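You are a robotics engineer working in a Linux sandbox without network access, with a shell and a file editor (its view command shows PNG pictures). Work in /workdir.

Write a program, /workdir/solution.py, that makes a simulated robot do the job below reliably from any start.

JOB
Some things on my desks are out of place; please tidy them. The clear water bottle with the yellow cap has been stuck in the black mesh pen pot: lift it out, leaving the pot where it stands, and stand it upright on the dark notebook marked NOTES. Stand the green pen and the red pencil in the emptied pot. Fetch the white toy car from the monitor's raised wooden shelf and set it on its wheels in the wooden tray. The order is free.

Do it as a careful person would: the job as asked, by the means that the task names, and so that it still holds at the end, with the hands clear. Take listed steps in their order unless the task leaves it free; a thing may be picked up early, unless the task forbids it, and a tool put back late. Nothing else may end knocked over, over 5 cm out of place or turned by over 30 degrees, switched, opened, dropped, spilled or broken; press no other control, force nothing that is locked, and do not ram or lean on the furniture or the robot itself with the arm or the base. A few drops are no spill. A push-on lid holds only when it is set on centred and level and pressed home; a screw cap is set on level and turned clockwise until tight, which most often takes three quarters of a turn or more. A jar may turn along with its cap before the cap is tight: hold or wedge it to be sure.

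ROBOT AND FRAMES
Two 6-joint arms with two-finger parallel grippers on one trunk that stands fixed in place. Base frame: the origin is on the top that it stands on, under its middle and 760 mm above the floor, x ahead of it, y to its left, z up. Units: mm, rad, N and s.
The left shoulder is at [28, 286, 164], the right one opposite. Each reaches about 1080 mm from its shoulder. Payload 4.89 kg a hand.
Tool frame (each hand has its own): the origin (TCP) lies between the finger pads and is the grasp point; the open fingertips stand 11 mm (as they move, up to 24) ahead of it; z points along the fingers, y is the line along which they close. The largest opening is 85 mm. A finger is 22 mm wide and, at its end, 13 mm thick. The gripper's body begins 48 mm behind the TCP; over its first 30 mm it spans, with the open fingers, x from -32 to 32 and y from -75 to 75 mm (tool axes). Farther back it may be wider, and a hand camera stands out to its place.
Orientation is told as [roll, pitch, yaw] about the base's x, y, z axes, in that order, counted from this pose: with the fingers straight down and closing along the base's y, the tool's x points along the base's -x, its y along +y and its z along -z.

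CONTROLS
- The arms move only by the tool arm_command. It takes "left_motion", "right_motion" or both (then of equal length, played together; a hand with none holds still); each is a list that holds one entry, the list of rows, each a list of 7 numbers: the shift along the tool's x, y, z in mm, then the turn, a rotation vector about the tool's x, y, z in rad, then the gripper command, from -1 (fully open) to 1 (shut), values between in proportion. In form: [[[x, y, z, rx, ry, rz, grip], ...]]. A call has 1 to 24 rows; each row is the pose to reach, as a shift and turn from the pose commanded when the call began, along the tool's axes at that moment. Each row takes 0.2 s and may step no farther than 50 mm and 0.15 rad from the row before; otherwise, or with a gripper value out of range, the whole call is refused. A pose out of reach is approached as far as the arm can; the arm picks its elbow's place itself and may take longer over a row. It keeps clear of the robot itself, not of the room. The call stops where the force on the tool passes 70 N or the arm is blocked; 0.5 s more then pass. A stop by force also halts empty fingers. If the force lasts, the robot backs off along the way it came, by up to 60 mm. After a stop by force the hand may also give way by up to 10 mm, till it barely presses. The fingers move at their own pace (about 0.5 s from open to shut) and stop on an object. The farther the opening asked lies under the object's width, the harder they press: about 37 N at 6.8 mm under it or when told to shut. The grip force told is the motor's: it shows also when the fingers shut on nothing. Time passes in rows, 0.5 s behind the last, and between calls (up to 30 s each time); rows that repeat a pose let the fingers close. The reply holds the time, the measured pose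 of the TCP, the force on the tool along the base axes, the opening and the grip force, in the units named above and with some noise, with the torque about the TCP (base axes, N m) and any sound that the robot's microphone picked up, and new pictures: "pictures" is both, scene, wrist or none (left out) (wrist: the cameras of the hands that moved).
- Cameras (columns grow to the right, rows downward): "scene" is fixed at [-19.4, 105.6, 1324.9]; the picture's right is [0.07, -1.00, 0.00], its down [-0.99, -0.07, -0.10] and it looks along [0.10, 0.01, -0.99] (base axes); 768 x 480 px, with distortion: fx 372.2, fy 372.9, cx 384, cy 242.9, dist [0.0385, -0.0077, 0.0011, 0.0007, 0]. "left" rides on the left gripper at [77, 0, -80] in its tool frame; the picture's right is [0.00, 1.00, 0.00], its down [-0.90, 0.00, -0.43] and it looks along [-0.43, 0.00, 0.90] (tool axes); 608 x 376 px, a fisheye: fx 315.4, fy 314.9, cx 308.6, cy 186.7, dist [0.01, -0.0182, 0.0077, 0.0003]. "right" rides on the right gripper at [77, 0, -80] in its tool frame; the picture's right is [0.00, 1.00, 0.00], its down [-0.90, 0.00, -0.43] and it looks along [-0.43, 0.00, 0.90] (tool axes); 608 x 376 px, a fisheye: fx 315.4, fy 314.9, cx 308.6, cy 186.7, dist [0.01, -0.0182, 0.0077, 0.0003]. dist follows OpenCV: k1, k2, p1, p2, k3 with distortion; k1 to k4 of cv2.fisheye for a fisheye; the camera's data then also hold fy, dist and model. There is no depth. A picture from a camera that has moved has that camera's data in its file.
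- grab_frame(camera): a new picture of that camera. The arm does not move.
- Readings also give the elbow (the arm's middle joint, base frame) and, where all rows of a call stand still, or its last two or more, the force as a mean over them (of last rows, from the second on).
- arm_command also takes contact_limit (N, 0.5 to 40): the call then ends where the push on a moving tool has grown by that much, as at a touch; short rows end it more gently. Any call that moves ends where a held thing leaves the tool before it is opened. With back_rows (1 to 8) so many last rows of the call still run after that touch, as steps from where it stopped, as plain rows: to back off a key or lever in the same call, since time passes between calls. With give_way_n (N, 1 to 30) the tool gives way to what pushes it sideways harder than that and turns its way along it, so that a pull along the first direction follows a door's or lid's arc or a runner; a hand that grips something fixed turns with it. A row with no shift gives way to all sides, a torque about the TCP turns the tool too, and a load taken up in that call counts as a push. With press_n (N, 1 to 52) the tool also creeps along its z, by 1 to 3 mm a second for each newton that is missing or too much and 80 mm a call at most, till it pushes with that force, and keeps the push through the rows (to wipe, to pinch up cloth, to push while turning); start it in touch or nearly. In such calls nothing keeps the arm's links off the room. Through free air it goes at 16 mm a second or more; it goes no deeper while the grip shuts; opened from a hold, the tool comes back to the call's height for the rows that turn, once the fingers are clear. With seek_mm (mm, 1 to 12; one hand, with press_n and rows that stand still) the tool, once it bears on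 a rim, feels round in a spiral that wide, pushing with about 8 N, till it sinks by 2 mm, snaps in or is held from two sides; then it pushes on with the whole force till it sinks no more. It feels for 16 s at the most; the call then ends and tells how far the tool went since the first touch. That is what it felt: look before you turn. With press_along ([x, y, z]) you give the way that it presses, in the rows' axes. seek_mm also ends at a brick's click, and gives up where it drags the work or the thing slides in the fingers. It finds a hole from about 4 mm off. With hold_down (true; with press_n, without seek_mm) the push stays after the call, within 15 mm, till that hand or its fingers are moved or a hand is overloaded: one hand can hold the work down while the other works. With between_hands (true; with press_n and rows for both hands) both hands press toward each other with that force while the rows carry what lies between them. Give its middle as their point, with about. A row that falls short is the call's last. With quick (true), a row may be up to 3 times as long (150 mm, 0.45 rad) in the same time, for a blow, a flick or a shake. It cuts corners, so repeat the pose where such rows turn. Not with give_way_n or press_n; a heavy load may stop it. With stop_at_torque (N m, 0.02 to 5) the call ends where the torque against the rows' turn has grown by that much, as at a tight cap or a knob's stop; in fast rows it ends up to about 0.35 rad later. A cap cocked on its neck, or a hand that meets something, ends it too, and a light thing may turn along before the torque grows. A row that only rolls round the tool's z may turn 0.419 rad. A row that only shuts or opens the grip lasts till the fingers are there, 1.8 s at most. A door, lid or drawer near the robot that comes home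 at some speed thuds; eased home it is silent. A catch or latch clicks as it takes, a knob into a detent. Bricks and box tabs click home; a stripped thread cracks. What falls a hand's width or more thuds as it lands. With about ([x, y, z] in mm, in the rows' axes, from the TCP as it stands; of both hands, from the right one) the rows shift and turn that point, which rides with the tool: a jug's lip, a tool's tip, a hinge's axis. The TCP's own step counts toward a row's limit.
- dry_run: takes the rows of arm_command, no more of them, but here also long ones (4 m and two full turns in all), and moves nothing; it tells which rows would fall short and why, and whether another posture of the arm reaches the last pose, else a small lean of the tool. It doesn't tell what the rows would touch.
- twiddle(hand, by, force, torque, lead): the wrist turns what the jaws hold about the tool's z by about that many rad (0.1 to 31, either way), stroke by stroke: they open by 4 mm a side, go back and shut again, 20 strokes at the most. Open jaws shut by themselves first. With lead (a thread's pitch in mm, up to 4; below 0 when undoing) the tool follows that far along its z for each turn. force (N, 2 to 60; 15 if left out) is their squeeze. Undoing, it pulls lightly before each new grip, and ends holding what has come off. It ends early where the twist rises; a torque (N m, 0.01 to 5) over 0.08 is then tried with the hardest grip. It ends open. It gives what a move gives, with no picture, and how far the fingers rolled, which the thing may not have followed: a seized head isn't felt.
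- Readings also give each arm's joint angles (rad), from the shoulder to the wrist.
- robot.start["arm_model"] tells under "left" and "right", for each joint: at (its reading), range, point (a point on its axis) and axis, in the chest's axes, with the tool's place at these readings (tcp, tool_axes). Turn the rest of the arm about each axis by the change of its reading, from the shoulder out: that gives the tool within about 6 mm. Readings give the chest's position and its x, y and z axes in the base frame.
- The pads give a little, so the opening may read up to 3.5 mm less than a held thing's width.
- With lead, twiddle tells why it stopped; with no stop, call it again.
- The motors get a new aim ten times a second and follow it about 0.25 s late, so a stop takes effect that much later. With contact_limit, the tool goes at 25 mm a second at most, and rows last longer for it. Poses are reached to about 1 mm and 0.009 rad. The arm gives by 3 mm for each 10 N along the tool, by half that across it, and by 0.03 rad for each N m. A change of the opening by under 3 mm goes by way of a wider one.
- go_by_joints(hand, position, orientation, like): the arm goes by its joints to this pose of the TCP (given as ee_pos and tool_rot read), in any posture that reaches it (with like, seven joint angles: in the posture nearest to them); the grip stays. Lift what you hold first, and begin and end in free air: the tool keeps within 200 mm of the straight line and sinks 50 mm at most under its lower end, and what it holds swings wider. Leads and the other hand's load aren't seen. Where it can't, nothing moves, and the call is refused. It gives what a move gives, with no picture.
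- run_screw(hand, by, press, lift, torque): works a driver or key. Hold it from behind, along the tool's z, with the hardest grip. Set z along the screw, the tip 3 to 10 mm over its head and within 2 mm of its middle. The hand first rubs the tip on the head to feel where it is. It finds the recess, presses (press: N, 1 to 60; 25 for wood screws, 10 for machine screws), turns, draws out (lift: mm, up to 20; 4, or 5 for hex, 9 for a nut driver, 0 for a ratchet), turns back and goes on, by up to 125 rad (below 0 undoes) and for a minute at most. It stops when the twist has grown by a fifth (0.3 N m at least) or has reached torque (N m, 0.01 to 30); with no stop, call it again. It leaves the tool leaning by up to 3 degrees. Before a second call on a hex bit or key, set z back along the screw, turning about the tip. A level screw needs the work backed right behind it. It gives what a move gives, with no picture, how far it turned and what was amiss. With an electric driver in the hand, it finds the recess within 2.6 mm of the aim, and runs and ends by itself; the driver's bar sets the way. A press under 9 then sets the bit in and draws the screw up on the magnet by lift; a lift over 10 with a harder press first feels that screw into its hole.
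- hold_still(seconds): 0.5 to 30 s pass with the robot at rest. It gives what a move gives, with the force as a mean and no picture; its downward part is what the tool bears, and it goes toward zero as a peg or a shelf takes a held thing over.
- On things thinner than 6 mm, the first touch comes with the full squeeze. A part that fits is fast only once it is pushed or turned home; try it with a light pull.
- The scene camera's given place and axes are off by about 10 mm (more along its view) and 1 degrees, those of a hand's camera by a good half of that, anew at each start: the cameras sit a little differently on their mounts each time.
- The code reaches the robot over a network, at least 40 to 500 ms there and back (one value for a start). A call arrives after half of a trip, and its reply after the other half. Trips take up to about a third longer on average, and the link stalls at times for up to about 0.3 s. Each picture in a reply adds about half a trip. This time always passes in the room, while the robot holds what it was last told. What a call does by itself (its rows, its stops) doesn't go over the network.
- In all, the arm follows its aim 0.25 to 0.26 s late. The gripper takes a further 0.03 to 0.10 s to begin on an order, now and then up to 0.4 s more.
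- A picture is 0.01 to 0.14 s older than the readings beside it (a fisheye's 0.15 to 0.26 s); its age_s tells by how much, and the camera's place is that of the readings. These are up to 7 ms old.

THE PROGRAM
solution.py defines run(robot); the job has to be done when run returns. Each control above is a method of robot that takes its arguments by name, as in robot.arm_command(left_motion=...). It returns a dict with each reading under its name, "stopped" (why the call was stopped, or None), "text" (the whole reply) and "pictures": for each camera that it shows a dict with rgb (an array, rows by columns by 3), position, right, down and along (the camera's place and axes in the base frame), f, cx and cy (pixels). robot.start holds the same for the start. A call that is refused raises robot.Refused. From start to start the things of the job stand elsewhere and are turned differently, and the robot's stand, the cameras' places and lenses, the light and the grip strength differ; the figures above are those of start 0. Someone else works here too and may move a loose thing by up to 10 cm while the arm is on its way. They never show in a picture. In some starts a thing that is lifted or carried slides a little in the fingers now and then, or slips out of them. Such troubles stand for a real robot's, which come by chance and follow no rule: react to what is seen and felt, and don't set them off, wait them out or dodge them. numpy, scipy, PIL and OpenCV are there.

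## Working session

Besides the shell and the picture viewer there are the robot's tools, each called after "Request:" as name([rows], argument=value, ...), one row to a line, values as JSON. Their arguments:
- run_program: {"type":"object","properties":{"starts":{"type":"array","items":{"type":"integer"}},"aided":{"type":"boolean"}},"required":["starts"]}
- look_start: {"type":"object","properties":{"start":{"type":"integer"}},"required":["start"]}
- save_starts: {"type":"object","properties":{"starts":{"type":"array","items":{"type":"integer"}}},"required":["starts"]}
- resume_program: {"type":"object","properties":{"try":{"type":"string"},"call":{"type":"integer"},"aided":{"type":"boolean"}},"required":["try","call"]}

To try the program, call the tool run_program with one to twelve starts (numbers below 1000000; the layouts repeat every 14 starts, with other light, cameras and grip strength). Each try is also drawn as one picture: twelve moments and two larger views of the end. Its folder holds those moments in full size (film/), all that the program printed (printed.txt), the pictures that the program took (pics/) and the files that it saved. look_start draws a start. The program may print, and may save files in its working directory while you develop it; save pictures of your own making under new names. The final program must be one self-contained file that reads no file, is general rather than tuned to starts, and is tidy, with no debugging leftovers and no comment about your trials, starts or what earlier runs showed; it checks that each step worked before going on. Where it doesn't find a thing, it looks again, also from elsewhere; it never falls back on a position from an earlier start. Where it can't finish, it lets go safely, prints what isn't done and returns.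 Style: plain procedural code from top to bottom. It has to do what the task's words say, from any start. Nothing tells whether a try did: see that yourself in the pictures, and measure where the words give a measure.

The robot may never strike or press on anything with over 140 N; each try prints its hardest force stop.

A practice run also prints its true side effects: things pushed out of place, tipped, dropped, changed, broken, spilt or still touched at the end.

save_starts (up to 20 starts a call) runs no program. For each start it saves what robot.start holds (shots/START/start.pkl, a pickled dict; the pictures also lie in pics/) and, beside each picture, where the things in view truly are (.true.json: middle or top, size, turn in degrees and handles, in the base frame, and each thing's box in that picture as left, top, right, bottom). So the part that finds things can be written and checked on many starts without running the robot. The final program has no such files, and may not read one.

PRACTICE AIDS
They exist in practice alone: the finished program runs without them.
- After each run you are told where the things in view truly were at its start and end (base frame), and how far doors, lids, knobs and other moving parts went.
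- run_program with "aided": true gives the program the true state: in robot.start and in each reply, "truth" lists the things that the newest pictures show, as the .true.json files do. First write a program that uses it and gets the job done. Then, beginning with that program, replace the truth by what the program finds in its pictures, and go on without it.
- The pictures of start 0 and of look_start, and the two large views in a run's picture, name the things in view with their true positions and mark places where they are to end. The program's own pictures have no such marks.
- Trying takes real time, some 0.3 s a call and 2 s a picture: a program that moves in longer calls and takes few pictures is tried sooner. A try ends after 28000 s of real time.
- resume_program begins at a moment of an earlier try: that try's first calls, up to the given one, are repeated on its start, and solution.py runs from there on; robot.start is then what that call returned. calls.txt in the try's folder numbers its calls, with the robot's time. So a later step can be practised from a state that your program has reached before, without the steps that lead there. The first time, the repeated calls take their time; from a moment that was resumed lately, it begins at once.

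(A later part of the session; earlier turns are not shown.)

Request:
run_program(starts=[118,119,120,121,122,123,124,125,126,128], aided=true)

```text
start 118: the program ran to its end; ended at 441 s after 260 calls; force stops 0; side effects: none; picture: runs/035_start118/film.png
truly, at the start (base frame, mm): water bottle middle [400.0, 0.0, 111.0], turned 0.0 degrees; notebook middle [440.0, -160.0, 7.0], turned -88.0 degrees; pen middle [220.0, -5.0, 5.0], turned 171.0 degrees; pen pot top [400.0, 0.0, 4.0], turned 0.0 degrees; pencil middle [78.0, -143.0, 4.0], turned 137.0 degrees; toy coupe middle [-53.0, 947.0, 167.0], turned 4.0 degrees; wooden tray top [530.0, 60.0, 6.0], turned 90.0 degrees; spray bottle trigger middle [563.0, -270.0, 225.0], turned to -0.0 degrees (shut 0.0, open 20.0); lid middle [400.0, 0.0, 214.0], turned 0.0 degrees; spray bottle middle [600.0, -270.0, 135.0], turned 0.0 degrees; power strip switch middle [652.0, 215.0, 40.0], turned to 12.0 degrees (shut -12.0, open 12.0); water dish middle [590.0, -400.0, 20.0], turned 0.0 degrees; wooden tray middle [530.0, 60.0, 23.0], turned 90.0 degrees; capo jaw middle [526.0, -310.0, 6.0], turned to -0.0 degrees (shut 0.0, open 25.0); guitar capo middle [512.0, -312.0, 6.0], turned 100.0 degrees; harmonica middle [400.0, 200.0, 11.0], turned -105.0 degrees
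truly, at the end (base frame, mm): water bottle middle [439.0, -163.0, 120.0], turned 0.0 degrees; notebook middle [440.0, -160.0, 7.0], turned -88.0 degrees; pen middle [403.0, -2.0, 62.0], turned 151.0 degrees; pen pot top [399.0, 1.0, 4.0], turned 0.0 degrees; pencil middle [416.0, 1.0, 76.0], turned 152.0 degrees; toy coupe middle [517.0, 64.0, 18.0], turned -180.0 degrees; wooden tray top [530.0, 60.0, 6.0], turned 90.0 degrees; studio speaker middle [97.0, 1036.0, 247.0], turned -17.0 degrees
truly, parts that move: spray bottle trigger turns from 0 (shut) to 20 (open) degrees: -0 at the start, -0 to -0 on the way, -0 at the end; power strip switch turns from -12 (shut) to 12 (open) degrees: 12 at the start, 12 to 12 on the way, 12 at the end; capo jaw turns from 0 (shut) to 25 (open) degrees: -0 at the start, -0 to -0 on the way, -0 at the end; tempo dial turns from 0 (shut) to 270 (open) degrees: 67.5 at the start, 67.5 to 67.5 on the way, 67.5 at the end; metronome switch turns from -12 (shut) to 12 (open) degrees: -12 at the start, -12 to -12 on the way, -12 at the end; drive gain knob turns from 0 (shut) to 270 (open) degrees: 135 at the start, 135 to 135 on the way, 135 at the end; drive pedal footswitch slides from 0 (shut) to 2 (open) mm: -0 at the start, -0 to -0 on the way, -0 at the end; drive tone knob turns from 0 (shut) to 270 (open) degrees: 135 at the start, 135 to 135 on the way, 135 at the end

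start 119: the program ran to its end; ended at 532 s after 312 calls; force stops 0; side effects: none; picture: runs/035_start119/film.png
truly, at the start (base frame, mm): water bottle middle [400.0, 0.0, 111.0], turned 0.0 degrees; notebook middle [440.0, -160.0, 7.0], turned -88.0 degrees; pen middle [101.0, 114.0, 5.0], turned 46.0 degrees; pen pot top [400.0, 0.0, 4.0], turned 0.0 degrees; pencil middle [192.0, -90.0, 4.0], turned -136.0 degrees; toy coupe middle [-53.0, 947.0, 167.0], turned 4.0 degrees; wooden tray top [530.0, 60.0, 6.0], turned 90.0 degrees; spray bottle trigger middle [563.0, -270.0, 225.0], turned to -0.0 degrees (shut 0.0, open 20.0); spray bottle middle [600.0, -270.0, 135.0], turned 0.0 degrees; guitar capo middle [512.0, -312.0, 6.0], turned 100.0 degrees; capo jaw middle [526.0, -310.0, 6.0], turned to -0.0 degrees (shut 0.0, open 25.0); lid middle [400.0, 0.0, 214.0], turned 0.0 degrees; drive gain knob middle [316.0, -298.0, 43.0], turned to 135.0 degrees (shut 0.0, open 270.0); patch lead middle [408.0, -375.0, 11.0]; patch lead plug middle [349.0, -331.0, 18.0], turned -90.0 degrees; drive tone knob middle [316.0, -332.0, 43.0], turned to 135.0 degrees (shut 0.0, open 270.0)
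truly, at the end (base frame, mm): water bottle middle [439.0, -159.0, 120.0], turned 1.0 degrees; notebook middle [440.0, -160.0, 7.0], turned -88.0 degrees; pen middle [405.0, 6.0, 62.0], turned 23.0 degrees; pencil middle [416.0, 1.0, 75.0], turned -154.0 degrees; toy coupe middle [524.0, 59.0, 18.0], turned -134.0 degrees; wooden tray top [530.0, 60.0, 6.0], turned 90.0 degrees; microphone middle [320.0, 1090.0, 529.0], turned 0.0 degrees; microphone boom middle [672.0, 1027.0, 504.0], turned to -0.1 degrees (shut 0.0, open 40.0)
truly, parts that move: spray bottle trigger turns from 0 (shut) to 20 (open) degrees: -0 at the start, -0 to -0 on the way, -0 at the end; capo jaw turns from 0 (shut) to 25 (open) degrees: -0 at the start, -0 to -0 on the way, -0 at the end; drive gain knob turns from 0 (shut) to 270 (open) degrees: 135 at the start, 135 to 135 on the way, 135 at the end; drive tone knob turns from 0 (shut) to 270 (open) degrees: 135 at the start, 135 to 135 on the way, 135 at the end; power strip switch turns from -12 (shut) to 12 (open) degrees: 12 at the start, 12 to 12 on the way, 12 at the end; tempo dial turns from 0 (shut) to 270 (open) degrees: 67.5 at the start, 67.5 to 67.5 on the way, 67.5 at the end; metronome switch turns from -12 (shut) to 12 (open) degrees: -12 at the start, -12 to -12 on the way, -12 at the end; drive pedal footswitch slides from 0 (shut) to 2 (open) mm: -0 at the start, -0 to -0 on the way, -0 at the end

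start 120: the program ran to its end; ended at 440 s after 260 calls; force stops 0; side effects: none; picture: runs/035_start120/film.png
truly, at the start (base frame, mm): water bottle middle [350.0, 0.0, 111.0], turned 0.0 degrees; notebook middle [390.0, -160.0, 7.0], turned -88.0 degrees; pen middle [61.0, 133.0, 5.0], turned 17.0 degrees; pen pot top [350.0, 0.0, 4.0], turned 0.0 degrees; pencil middle [219.0, -89.0, 4.0], turned 91.0 degrees; toy coupe middle [-103.0, 947.0, 167.0], turned 4.0 degrees; wooden tray top [480.0, 60.0, 6.0], turned 90.0 degrees; spray bottle trigger middle [513.0, -270.0, 225.0], turned to -0.0 degrees (shut 0.0, open 20.0); power strip switch middle [602.0, 215.0, 40.0], turned to 12.0 degrees (shut -12.0, open 12.0); spray bottle middle [550.0, -270.0, 135.0], turned 0.0 degrees; lid middle [350.0, 0.0, 214.0], turned 0.0 degrees; aa battery middle [451.0, 314.0, 7.0], turned 20.0 degrees; guitar string box middle [491.0, 418.0, 12.0], turned -81.0 degrees; bass string box middle [495.0, 418.0, 4.0], turned -90.0 degrees; capo jaw middle [476.0, -310.0, 6.0], turned to -0.0 degrees (shut 0.0, open 25.0); guitar capo middle [462.0, -312.0, 6.0], turned 100.0 degrees
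truly, at the end (base frame, mm): water bottle middle [389.0, -161.0, 120.0], turned 1.0 degrees; notebook middle [390.0, -160.0, 7.0], turned -88.0 degrees; pen middle [354.0, -4.0, 63.0], turned -34.0 degrees; pen pot top [349.0, 1.0, 4.0], turned 0.0 degrees; pencil middle [367.0, 0.0, 76.0], turned 144.0 degrees; toy coupe middle [460.0, 61.0, 18.0], turned -175.0 degrees; wooden tray top [480.0, 60.0, 6.0], turned 90.0 degrees; microphone middle [270.0, 1090.0, 529.0], turned 0.0 degrees; microphone boom middle [622.0, 1027.0, 504.0], turned to -0.1 degrees (shut 0.0, open 40.0); studio speaker middle [47.0, 1036.0, 247.0], turned -17.0 degrees
truly, parts that move: spray bottle trigger turns from 0 (shut) to 20 (open) degrees: -0 at the start, -0 to -0 on the way, -0 at the end; power strip switch turns from -12 (shut) to 12 (open) degrees: 12 at the start, 12 to 12 on the way, 12 at the end; capo jaw turns from 0 (shut) to 25 (open) degrees: -0 at the start, -0 to -0 on the way, -0 at the end; drive gain knob turns from 0 (shut) to 270 (open) degrees: 135 at the start, 135 to 135 on the way, 135 at the end; drive pedal footswitch slides from 0 (shut) to 2 (open) mm: -0 at the start, -0 to -0 on the way, -0 at the end; drive tone knob turns from 0 (shut) to 270 (open) degrees: 135 at the start, 135 to 135 on the way, 135 at the end; tempo dial turns from 0 (shut) to 270 (open) degrees: 67.5 at the start, 67.5 to 67.5 on the way, 67.5 at the end; metronome switch turns from -12 (shut) to 12 (open) degrees: -12 at the start, -12 to -12 on the way, -12 at the end

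start 121: the program ran to its end; ended at 431 s after 264 calls; force stops 0; side effects: none; picture: runs/035_start121/film.png
truly, at the start (base frame, mm): water bottle middle [400.0, 0.0, 111.0], turned 0.0 degrees; notebook middle [440.0, -160.0, 7.0], turned -88.0 degrees; pen middle [98.0, 39.0, 5.0], turned 92.0 degrees; pen pot top [400.0, 0.0, 4.0], turned 0.0 degrees; pencil middle [292.0, -161.0, 4.0], turned 105.0 degrees; toy coupe middle [-53.0, 947.0, 167.0], turned 4.0 degrees; wooden tray top [530.0, 60.0, 6.0], turned 90.0 degrees; spray bottle trigger middle [563.0, -271.0, 225.0], turned to -0.0 degrees (shut 0.0, open 20.0); spray bottle middle [600.0, -270.0, 135.0], turned 0.0 degrees; lid middle [400.0, 0.0, 214.0], turned 0.0 degrees; capo jaw middle [526.0, -310.0, 6.0], turned to -0.0 degrees (shut 0.0, open 25.0); guitar capo middle [512.0, -312.0, 6.0], turned 100.0 degrees; water dish middle [590.0, -400.0, 20.0], turned 0.0 degrees; patch lead middle [408.0, -375.0, 11.0]; power strip switch middle [652.0, 215.0, 40.0], turned to 12.0 degrees (shut -12.0, open 12.0); patch lead plug middle [349.0, -331.0, 18.0], turned -90.0 degrees
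truly, at the end (base frame, mm): water bottle middle [436.0, -159.0, 120.0], turned 0.0 degrees; notebook middle [440.0, -160.0, 7.0], turned -88.0 degrees; pen middle [404.0, -5.0, 63.0], turned -29.0 degrees; pen pot top [400.0, 0.0, 4.0], turned 0.0 degrees; pencil middle [417.0, -1.0, 77.0], turned -30.0 degrees; toy coupe middle [521.0, 61.0, 18.0], turned -179.0 degrees; wooden tray top [530.0, 60.0, 6.0], turned 90.0 degrees; studio speaker middle [97.0, 1036.0, 247.0], turned -17.0 degrees
truly, parts that move: spray bottle trigger turns from 0 (shut) to 20 (open) degrees: -0 at the start, -0 to -0 on the way, -0 at the end; capo jaw turns from 0 (shut) to 25 (open) degrees: -0 at the start, -0 to -0 on the way, -0 at the end; power strip switch turns from -12 (shut) to 12 (open) degrees: 12 at the start, 12 to 12 on the way, 12 at the end; drive gain knob turns from 0 (shut) to 270 (open) degrees: 135 at the start, 135 to 135 on the way, 135 at the end; tempo dial turns from 0 (shut) to 270 (open) degrees: 67.5 at the start, 67.5 to 67.5 on the way, 67.5 at the end; metronome switch turns from -12 (shut) to 12 (open) degrees: -12 at the start, -12 to -12 on the way, -12 at the end; drive pedal footswitch slides from 0 (shut) to 2 (open) mm: -0 at the start, -0 to -0 on the way, -0 at the end; drive tone knob turns from 0 (shut) to 270 (open) degrees: 135 at the start, 135 to 135 on the way, 135 at the end

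start 122: the program ran to its end; ended at 1592 s after 966 calls; force stops 0; side effects: none; picture: runs/035_start122/film.png
truly, at the start (base frame, mm): water bottle middle [400.0, 0.0, 111.0], turned 0.0 degrees; notebook middle [440.0, -160.0, 7.0], turned -88.0 degrees; pen middle [109.0, -22.0, 5.0], turned 115.0 degrees; pen pot top [400.0, 0.0, 4.0], turned 0.0 degrees; pencil middle [249.0, -132.0, 4.0], turned 94.0 degrees; toy coupe middle [-53.0, 947.0, 167.0], turned 4.0 degrees; wooden tray top [530.0, 60.0, 6.0], turned 90.0 degrees; spray bottle trigger middle [563.0, -270.0, 225.0], turned to -0.0 degrees (shut 0.0, open 20.0); lid middle [400.0, 0.0, 214.0], turned 0.0 degrees; spray bottle middle [600.0, -270.0, 135.0], turned 0.0 degrees; power strip switch middle [652.0, 215.0, 40.0], turned to 12.0 degrees (shut -12.0, open 12.0); drive tone knob middle [316.0, -332.0, 43.0], turned to 135.0 degrees (shut 0.0, open 270.0); drive gain knob middle [316.0, -298.0, 43.0], turned to 135.0 degrees (shut 0.0, open 270.0); wooden tray middle [530.0, 60.0, 23.0], turned 90.0 degrees; patch lead middle [408.0, -375.0, 11.0]; guitar capo middle [512.0, -312.0, 6.0], turned 100.0 degrees
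truly, at the end (base frame, mm): water bottle middle [439.0, -158.0, 120.0], turned 1.0 degrees; notebook middle [440.0, -160.0, 7.0], turned -88.0 degrees; pen middle [379.0, 0.0, 70.0], turned -179.0 degrees; pen pot top [400.0, 0.0, 4.0], turned 0.0 degrees; pencil middle [385.0, 7.0, 75.0], turned -4.0 degrees; toy coupe middle [527.0, 63.0, 18.0], turned 0.0 degrees; wooden tray top [530.0, 60.0, 6.0], turned 90.0 degrees; monitor power button middle [117.0, 897.0, 356.0], slid to -0.0 (shut 0.0, open 1.0); brightness button middle [78.0, 905.0, 356.0], slid to -0.0 (shut 0.0, open 1.0); microphone boom middle [672.0, 1027.0, 504.0], turned to -0.1 degrees (shut 0.0, open 40.0); studio speaker middle [97.0, 1036.0, 247.0], turned -17.0 degrees
truly, parts that move: spray bottle trigger turns from 0 (shut) to 20 (open) degrees: -0 at the start, -0 to -0 on the way, -0 at the end; power strip switch turns from -12 (shut) to 12 (open) degrees: 12 at the start, 12 to 12 on the way, 12 at the end; drive tone knob turns from 0 (shut) to 270 (open) degrees: 135 at the start, 135 to 135 on the way, 135 at the end; drive gain knob turns from 0 (shut) to 270 (open) degrees: 135 at the start, 135 to 135 on the way, 135 at the end; capo jaw turns from 0 (shut) to 25 (open) degrees: -0 at the start, -0 to -0 on the way, -0 at the end; echo time knob turns from 0 (shut) to 270 (open) degrees: 135 at the start, 135 to 135 on the way, 135 at the end; tempo dial turns from 0 (shut) to 270 (open) degrees: 67.5 at the start, 67.5 to 67.5 on the way, 67.5 at the end; metronome switch turns from -12 (shut) to 12 (open) degrees: -12 at the start, -12 to -12 on the way, -12 at the end
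229 car into the tray: the left arm did not get where it should (stopped in row 1 (left hand): the held thing left the tool; the commanded pose is now the measured one)
269 car into the tray: the fingers are 0 mm apart and do not hold it as they should
309 car into the tray: the fingers are 0 mm apart and do not hold it as they should
755 pen into the pot: the left arm did not get where it should (stopped in row 7 (left hand): the held thing left the tool; the commanded pose is now the measured one)
802 pen into the pot: the left arm did not get where it should (stopped in row 12 (left hand): the held thing left the tool; the commanded pose is now the measured one)
1235 pen into the pot: neither arm can see and take the pen
1528 pen into the pot: neither arm can see and take the pen
1592 Not done: pen into the pot

start 123: the program ran to its end; ended at 494 s after 259 calls; force stops 0; side effects: none; picture: runs/035_start123/film.png
truly, at the start (base frame, mm): water bottle middle [400.0, 0.0, 111.0], turned 0.0 degrees; notebook middle [440.0, -160.0, 7.0], turned -88.0 degrees; pen middle [260.0, -50.0, 5.0], turned 96.0 degrees; pen pot top [400.0, 0.0, 4.0], turned 0.0 degrees; pencil middle [152.0, -84.0, 4.0], turned 145.0 degrees; toy coupe middle [-53.0, 947.0, 167.0], turned 4.0 degrees; wooden tray top [530.0, 60.0, 6.0], turned 90.0 degrees; spray bottle trigger middle [563.0, -270.0, 225.0], turned to -0.0 degrees (shut 0.0, open 20.0); spray bottle middle [600.0, -270.0, 135.0], turned 0.0 degrees; guitar capo middle [512.0, -312.0, 6.0], turned 100.0 degrees; capo jaw middle [526.0, -310.0, 6.0], turned to -0.0 degrees (shut 0.0, open 25.0); lid middle [400.0, 0.0, 214.0], turned 0.0 degrees; power strip switch middle [652.0,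 215.0, 40.0], turned to 12.0 degrees (shut -12.0, open 12.0); drive gain knob middle [316.0, -298.0, 43.0], turned to 135.0 degrees (shut 0.0, open 270.0); patch lead plug middle [349.0, -331.0, 18.0], turned -90.0 degrees; patch lead middle [408.0, -375.0, 11.0]
truly, at the end (base frame, mm): water bottle middle [440.0, -160.0, 120.0], turned 0.0 degrees; notebook middle [440.0, -160.0, 7.0], turned -88.0 degrees; pen middle [402.0, -4.0, 62.0], turned 119.0 degrees; pen pot top [400.0, 0.0, 4.0], turned 0.0 degrees; pencil middle [415.0, -9.0, 76.0], turned 122.0 degrees; toy coupe middle [527.0, 55.0, 18.0], turned -133.0 degrees; wooden tray top [530.0, 60.0, 6.0], turned 90.0 degrees; studio speaker middle [97.0, 1036.0, 247.0], turned -17.0 degrees
truly, parts that move: spray bottle trigger turns from 0 (shut) to 20 (open) degrees: -0 at the start, -0 to -0 on the way, -0 at the end; capo jaw turns from 0 (shut) to 25 (open) degrees: -0 at the start, -0 to -0 on the way, -0 at the end; power strip switch turns from -12 (shut) to 12 (open) degrees: 12 at the start, 12 to 12 on the way, 12 at the end; drive gain knob turns from 0 (shut) to 270 (open) degrees: 135 at the start, 135 to 135 on the way, 135 at the end; drive tone knob turns from 0 (shut) to 270 (open) degrees: 135 at the start, 135 to 135 on the way, 135 at the end; tempo dial turns from 0 (shut) to 270 (open) degrees: 67.5 at the start, 67.5 to 67.5 on the way, 67.5 at the end; metronome switch turns from -12 (shut) to 12 (open) degrees: -12 at the start, -12 to -12 on the way, -12 at the end; drive pedal footswitch slides from 0 (shut) to 2 (open) mm: -0 at the start, -0 to -0 on the way, -0 at the end

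start 124: the program ran to its end; ended at 479 s after 266 calls; force stops 0; side effects: none; picture: runs/035_start124/film.png
truly, at the start (base frame, mm): water bottle middle [350.0, 50.0, 111.0], turned 0.0 degrees; notebook middle [390.0, -110.0, 7.0], turned -88.0 degrees; pen middle [245.0, -20.0, 5.0], turned 98.0 degrees; pen pot top [350.0, 50.0, 4.0], turned 0.0 degrees; pencil middle [125.0, -9.0, 4.0], turned 111.0 degrees; toy coupe middle [-103.0, 997.0, 167.0], turned 4.0 degrees; wooden tray top [480.0, 110.0, 6.0], turned 90.0 degrees; spray bottle trigger middle [513.0, -220.0, 225.0], turned to -0.0 degrees (shut 0.0, open 20.0); spray bottle middle [550.0, -220.0, 135.0], turned 0.0 degrees; lid middle [350.0, 50.0, 214.0], turned 0.0 degrees; power strip switch middle [602.0, 265.0, 40.0], turned to 12.0 degrees (shut -12.0, open 12.0); water dish middle [540.0, -350.0, 20.0], turned 0.0 degrees; capo jaw middle [476.0, -260.0, 6.0], turned to -0.0 degrees (shut 0.0, open 25.0); guitar capo middle [462.0, -262.0, 6.0], turned 100.0 degrees; aa battery middle [451.0, 364.0, 7.0], turned 20.0 degrees; harmonica middle [350.0, 250.0, 11.0], turned -105.0 degrees
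truly, at the end (base frame, mm): water bottle middle [387.0, -111.0, 120.0], turned 1.0 degrees; notebook middle [390.0, -110.0, 7.0], turned -88.0 degrees; pen middle [354.0, 48.0, 62.0], turned 152.0 degrees; pen pot top [350.0, 50.0, 4.0], turned 0.0 degrees; pencil middle [368.0, 51.0, 76.0], turned 153.0 degrees; toy coupe middle [474.0, 111.0, 18.0], turned -178.0 degrees; wooden tray top [480.0, 110.0, 6.0], turned 90.0 degrees; microphone middle [270.0, 1140.0, 529.0], turned 0.0 degrees; microphone boom middle [622.0, 1077.0, 504.0], turned to -0.1 degrees (shut 0.0, open 40.0)
truly, parts that move: spray bottle trigger turns from 0 (shut) to 20 (open) degrees: -0 at the start, -0 to -0 on the way, -0 at the end; power strip switch turns from -12 (shut) to 12 (open) degrees: 12 at the start, 12 to 12 on the way, 12 at the end; capo jaw turns from 0 (shut) to 25 (open) degrees: -0 at the start, -0 to -0 on the way, -0 at the end; tempo dial turns from 0 (shut) to 270 (open) degrees: 67.5 at the start, 67.5 to 67.5 on the way, 67.5 at the end; drive gain knob turns from 0 (shut) to 270 (open) degrees: 135 at the start, 135 to 135 on the way, 135 at the end; drive tone knob turns from 0 (shut) to 270 (open) degrees: 135 at the start, 135 to 135 on the way, 135 at the end; drive pedal footswitch slides from 0 (shut) to 2 (open) mm: -0 at the start, -0 to -0 on the way, -0 at the end; echo time knob turns from 0 (shut) to 270 (open) degrees: 135 at the start, 135 to 135 on the way, 135 at the end

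start 125: the program ran to its end; ended at 473 s after 291 calls; force stops 0; side effects: none; picture: runs/035_start125/film.png
truly, at the start (base frame, mm): water bottle middle [400.0, 0.0, 111.0], turned 0.0 degrees; notebook middle [416.0, -140.0, 7.0], turned -87.0 degrees; pen middle [79.0, -139.0, 5.0], turned 87.0 degrees; pen pot top [400.0, 0.0, 4.0], turned 0.0 degrees; pencil middle [165.0, 97.0, 4.0], turned -98.0 degrees; toy coupe middle [-53.0, 947.0, 167.0], turned 4.0 degrees; wooden tray top [530.0, 60.0, 6.0], turned 90.0 degrees; spray bottle trigger middle [563.0, -270.0, 225.0], turned to -0.0 degrees (shut 0.0, open 20.0); spray bottle middle [600.0, -270.0, 135.0], turned 0.0 degrees; lid middle [400.0, 0.0, 214.0], turned 0.0 degrees; power strip switch middle [652.0, 215.0, 40.0], turned to 12.0 degrees (shut -12.0, open 12.0); wooden tray middle [530.0, 60.0, 23.0], turned 90.0 degrees; water dish middle [590.0, -400.0, 20.0], turned 0.0 degrees; capo jaw middle [526.0, -310.0, 6.0], turned to -0.0 degrees (shut 0.0, open 25.0); aa battery middle [501.0, 314.0, 7.0], turned 20.0 degrees; harmonica middle [400.0, 200.0, 11.0], turned -105.0 degrees
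truly, at the end (base frame, mm): water bottle middle [418.0, -142.0, 120.0], turned 3.0 degrees; notebook middle [416.0, -140.0, 7.0], turned -87.0 degrees; pen middle [400.0, -6.0, 62.0], turned 101.0 degrees; pen pot top [400.0, 1.0, 4.0], turned 0.0 degrees; pencil middle [411.0, -13.0, 76.0], turned -76.0 degrees; toy coupe middle [525.0, 61.0, 18.0], turned 180.0 degrees; wooden tray top [530.0, 60.0, 6.0], turned 90.0 degrees; studio speaker middle [97.0, 1036.0, 247.0], turned -17.0 degrees
truly, parts that move: spray bottle trigger turns from 0 (shut) to 20 (open) degrees: -0 at the start, -0 to -0 on the way, -0 at the end; power strip switch turns from -12 (shut) to 12 (open) degrees: 12 at the start, 12 to 12 on the way, 12 at the end; capo jaw turns from 0 (shut) to 25 (open) degrees: -0 at the start, -0 to -0 on the way, -0 at the end; tempo dial turns from 0 (shut) to 270 (open) degrees: 67.5 at the start, 67.5 to 67.5 on the way, 67.5 at the end; metronome switch turns from -12 (shut) to 12 (open) degrees: -12 at the start, -12 to -12 on the way, -12 at the end; drive gain knob turns from 0 (shut) to 270 (open) degrees: 135 at the start, 135 to 135 on the way, 135 at the end; drive pedal footswitch slides from 0 (shut) to 2 (open) mm: -0 at the start, -0 to -0 on the way, -0 at the end; drive tone knob turns from 0 (shut) to 270 (open) degrees: 135 at the start, 135 to 135 on the way, 135 at the end
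214 car into the tray: the left arm did not get where it should (stopped in row 22 (left hand): the held thing left the tool; the commanded pose is now the measured one)

start 126: the program ran to its end; ended at 436 s after 262 calls; force stops 0; side effects: none; picture: runs/035_start126/film.png
truly, at the start (base frame, mm): water bottle middle [400.0, 0.0, 111.0], turned 0.0 degrees; notebook middle [440.0, -160.0, 7.0], turned -88.0 degrees; pen middle [108.0, 7.0, 5.0], turned -103.0 degrees; pen pot top [400.0, 0.0, 4.0], turned 0.0 degrees; pencil middle [122.0, -89.0, 4.0], turned 1.0 degrees; toy coupe middle [-53.0, 947.0, 167.0], turned 4.0 degrees; wooden tray top [530.0, 60.0, 6.0], turned 90.0 degrees; spray bottle trigger middle [563.0, -270.0, 225.0], turned to -0.0 degrees (shut 0.0, open 20.0); spray bottle middle [600.0, -270.0, 135.0], turned 0.0 degrees; power strip switch middle [652.0, 215.0, 40.0], turned to 12.0 degrees (shut -12.0, open 12.0); guitar capo middle [512.0, -312.0, 6.0], turned 100.0 degrees; capo jaw middle [526.0, -310.0, 6.0], turned to -0.0 degrees (shut 0.0, open 25.0); drive gain knob middle [316.0, -298.0, 43.0], turned to 135.0 degrees (shut 0.0, open 270.0); drive tone knob middle [316.0, -332.0, 43.0], turned to 135.0 degrees (shut 0.0, open 270.0); lid middle [400.0, 0.0, 214.0], turned 0.0 degrees; patch lead middle [408.0, -375.0, 11.0]
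truly, at the end (base frame, mm): water bottle middle [438.0, -160.0, 120.0], turned 0.0 degrees; notebook middle [440.0, -160.0, 7.0], turned -88.0 degrees; pen middle [405.0, -2.0, 62.0], turned 152.0 degrees; pen pot top [400.0, 0.0, 4.0], turned 0.0 degrees; pencil middle [419.0, 2.0, 77.0], turned -23.0 degrees; toy coupe middle [526.0, 53.0, 18.0], turned -135.0 degrees; wooden tray top [530.0, 60.0, 6.0], turned 90.0 degrees; monitor power button middle [117.0, 897.0, 356.0], slid to -0.0 (shut 0.0, open 1.0); brightness button middle [78.0, 905.0, 356.0], slid to -0.0 (shut 0.0, open 1.0); studio speaker middle [97.0, 1036.0, 247.0], turned -17.0 degrees
truly, parts that move: spray bottle trigger turns from 0 (shut) to 20 (open) degrees: -0 at the start, -0 to -0 on the way, -0 at the end; power strip switch turns from -12 (shut) to 12 (open) degrees: 12 at the start, 12 to 12 on the way, 12 at the end; capo jaw turns from 0 (shut) to 25 (open) degrees: -0 at the start, -0 to -0 on the way, -0 at the end; drive gain knob turns from 0 (shut) to 270 (open) degrees: 135 at the start, 135 to 135 on the way, 135 at the end; drive tone knob turns from 0 (shut) to 270 (open) degrees: 135 at the start, 135 to 135 on the way, 135 at the end; tempo dial turns from 0 (shut) to 270 (open) degrees: 67.5 at the start, 67.5 to 67.5 on the way, 67.5 at the end; metronome switch turns from -12 (shut) to 12 (open) degrees: -12 at the start, -12 to -12 on the way, -12 at the end; drive pedal footswitch slides from 0 (shut) to 2 (open) mm: -0 at the start, -0 to -0 on the way, -0 at the end

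start 128: the program ran to its end; ended at 418 s after 261 calls; force stops 0; side effects: none; picture: runs/035_start128/film.png
truly, at the start (base frame, mm): water bottle middle [400.0, 0.0, 111.0], turned 0.0 degrees; notebook middle [550.0, -141.0, 7.0], turned -89.0 degrees; pen middle [69.0, -188.0, 5.0], turned 172.0 degrees; pen pot top [400.0, 0.0, 4.0], turned 0.0 degrees; pencil middle [133.0, 77.0, 4.0], turned -138.0 degrees; toy coupe middle [-53.0, 947.0, 167.0], turned 4.0 degrees; wooden tray top [530.0, 60.0, 6.0], turned 90.0 degrees; spray bottle trigger middle [563.0, -270.0, 225.0], turned to -0.0 degrees (shut 0.0, open 20.0); spray bottle middle [600.0, -270.0, 135.0], turned 0.0 degrees; power strip switch middle [652.0, 215.0, 40.0], turned to 12.0 degrees (shut -12.0, open 12.0); water dish middle [590.0, -400.0, 20.0], turned 0.0 degrees; capo jaw middle [526.0, -310.0, 6.0], turned to -0.0 degrees (shut 0.0, open 25.0); aa battery middle [501.0, 314.0, 7.0], turned 20.0 degrees; guitar capo middle [512.0, -312.0, 6.0], turned 100.0 degrees; guitar string box middle [541.0, 418.0, 12.0], turned -81.0 degrees; bass string box middle [545.0, 418.0, 4.0], turned -90.0 degrees
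truly, at the end (base frame, mm): water bottle middle [547.0, -139.0, 120.0], turned 0.0 degrees; notebook middle [550.0, -141.0, 7.0], turned -89.0 degrees; pen middle [404.0, -2.0, 62.0], turned 150.0 degrees; pen pot top [400.0, 0.0, 4.0], turned 0.0 degrees; pencil middle [417.0, 0.0, 76.0], turned 153.0 degrees; toy coupe middle [525.0, 59.0, 18.0], turned -136.0 degrees; wooden tray top [530.0, 60.0, 6.0], turned 90.0 degrees; studio speaker middle [97.0, 1036.0, 247.0], turned -17.0 degrees
truly, parts that move: spray bottle trigger turns from 0 (shut) to 20 (open) degrees: -0 at the start, -0 to -0 on the way, -0 at the end; power strip switch turns from -12 (shut) to 12 (open) degrees: 12 at the start, 12 to 12 on the way, 12 at the end; capo jaw turns from 0 (shut) to 25 (open) degrees: -0 at the start, -0 to -0 on the way, -0 at the end; tempo dial turns from 0 (shut) to 270 (open) degrees: 67.5 at the start, 67.5 to 67.5 on the way, 67.5 at the end; metronome switch turns from -12 (shut) to 12 (open) degrees: -12 at the start, -12 to -12 on the way, -12 at the end; drive gain knob turns from 0 (shut) to 270 (open) degrees: 135 at the start, 135 to 135 on the way, 135 at the end; drive pedal footswitch slides from 0 (shut) to 2 (open) mm: -0 at the start, -0 to -0 on the way, -0 at the end; drive tone knob turns from 0 (shut) to 270 (open) degrees: 135 at the start, 135 to 135 on the way, 135 at the end
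```

```bash
cd /workdir; ls runs | tail -20; wc -l dev/p*.py; grep -n "leaning_in_pot\|Trouble\|attempt\|slip\|Not done" runs/035_start122/log.txt | head -80
```

```text
033_start109
033_start110
033_start111
033_start112
033_start114
033_start115
033_start116
033_start117
033_start118
034_start109
035_start118
035_start119
035_start120
035_start121
035_start122
035_start123
035_start124
035_start125
035_start126
035_start128
  306 dev/p1_motion.py
  128 dev/p2_camera.py
  347 dev/p3_find.py
  587 dev/p4_job.py
   12 dev/pm.py
 1380 total
127:420 768.8 leaning_in_pot pen None []
142:454 814.7 leaning_in_pot pen None []
158:498 888.9 leaning_in_pot pen 180.0 [[-7.0, -2.0, 45.0], [-10.0, -2.0, 55.0], [-14.0, -2.0, 65.0], [-17.0, -1.0, 75.0], [-19.0, -0.0, 85.0], [-21.0, 0.0, 95.0]]
173:541 958.5 leaning_in_pot pencil 169.89719740098886 [[7.0, 3.0, 45.0], [1.0, 3.0, 55.0], [-6.0, 4.0, 65.0], [-13.0, 5.0, 75.0], [-21.0, 5.0, 85.0], [-28.0, 5.0, 95.0]]
180:562 987.3 leaning_in_pot pen None []
183:571 997.7 leaning_in_pot pencil 168.9911661022541 [[8.0, 3.0, 45.0], [2.0, 4.0, 55.0], [-6.0, 4.0, 65.0], [-13.0, 5.0, 75.0], [-21.0, 5.0, 85.0], [-27.0, 5.0, 95.0]]
233:740 1251.2 leaning_in_pot pen None []
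283:934 1544.0 leaning_in_pot pen -173.99099404250546 [[-16.0, -6.0, 65.0], [-18.0, -4.0, 75.0], [-19.0, -2.0, 85.0]]
290:955 1573.3 leaning_in_pot pen None []
293:964 1583.8 leaning_in_pot pencil 169.34969892869077 [[8.0, 3.0, 45.0], [2.0, 4.0, 55.0], [-5.0, 4.0, 65.0], [-12.0, 5.0, 75.0], [-20.0, 5.0, 85.0], [-27.0, 5.0, 95.0]]
294:966 1591.9 !! Not done: pen into the pot
```

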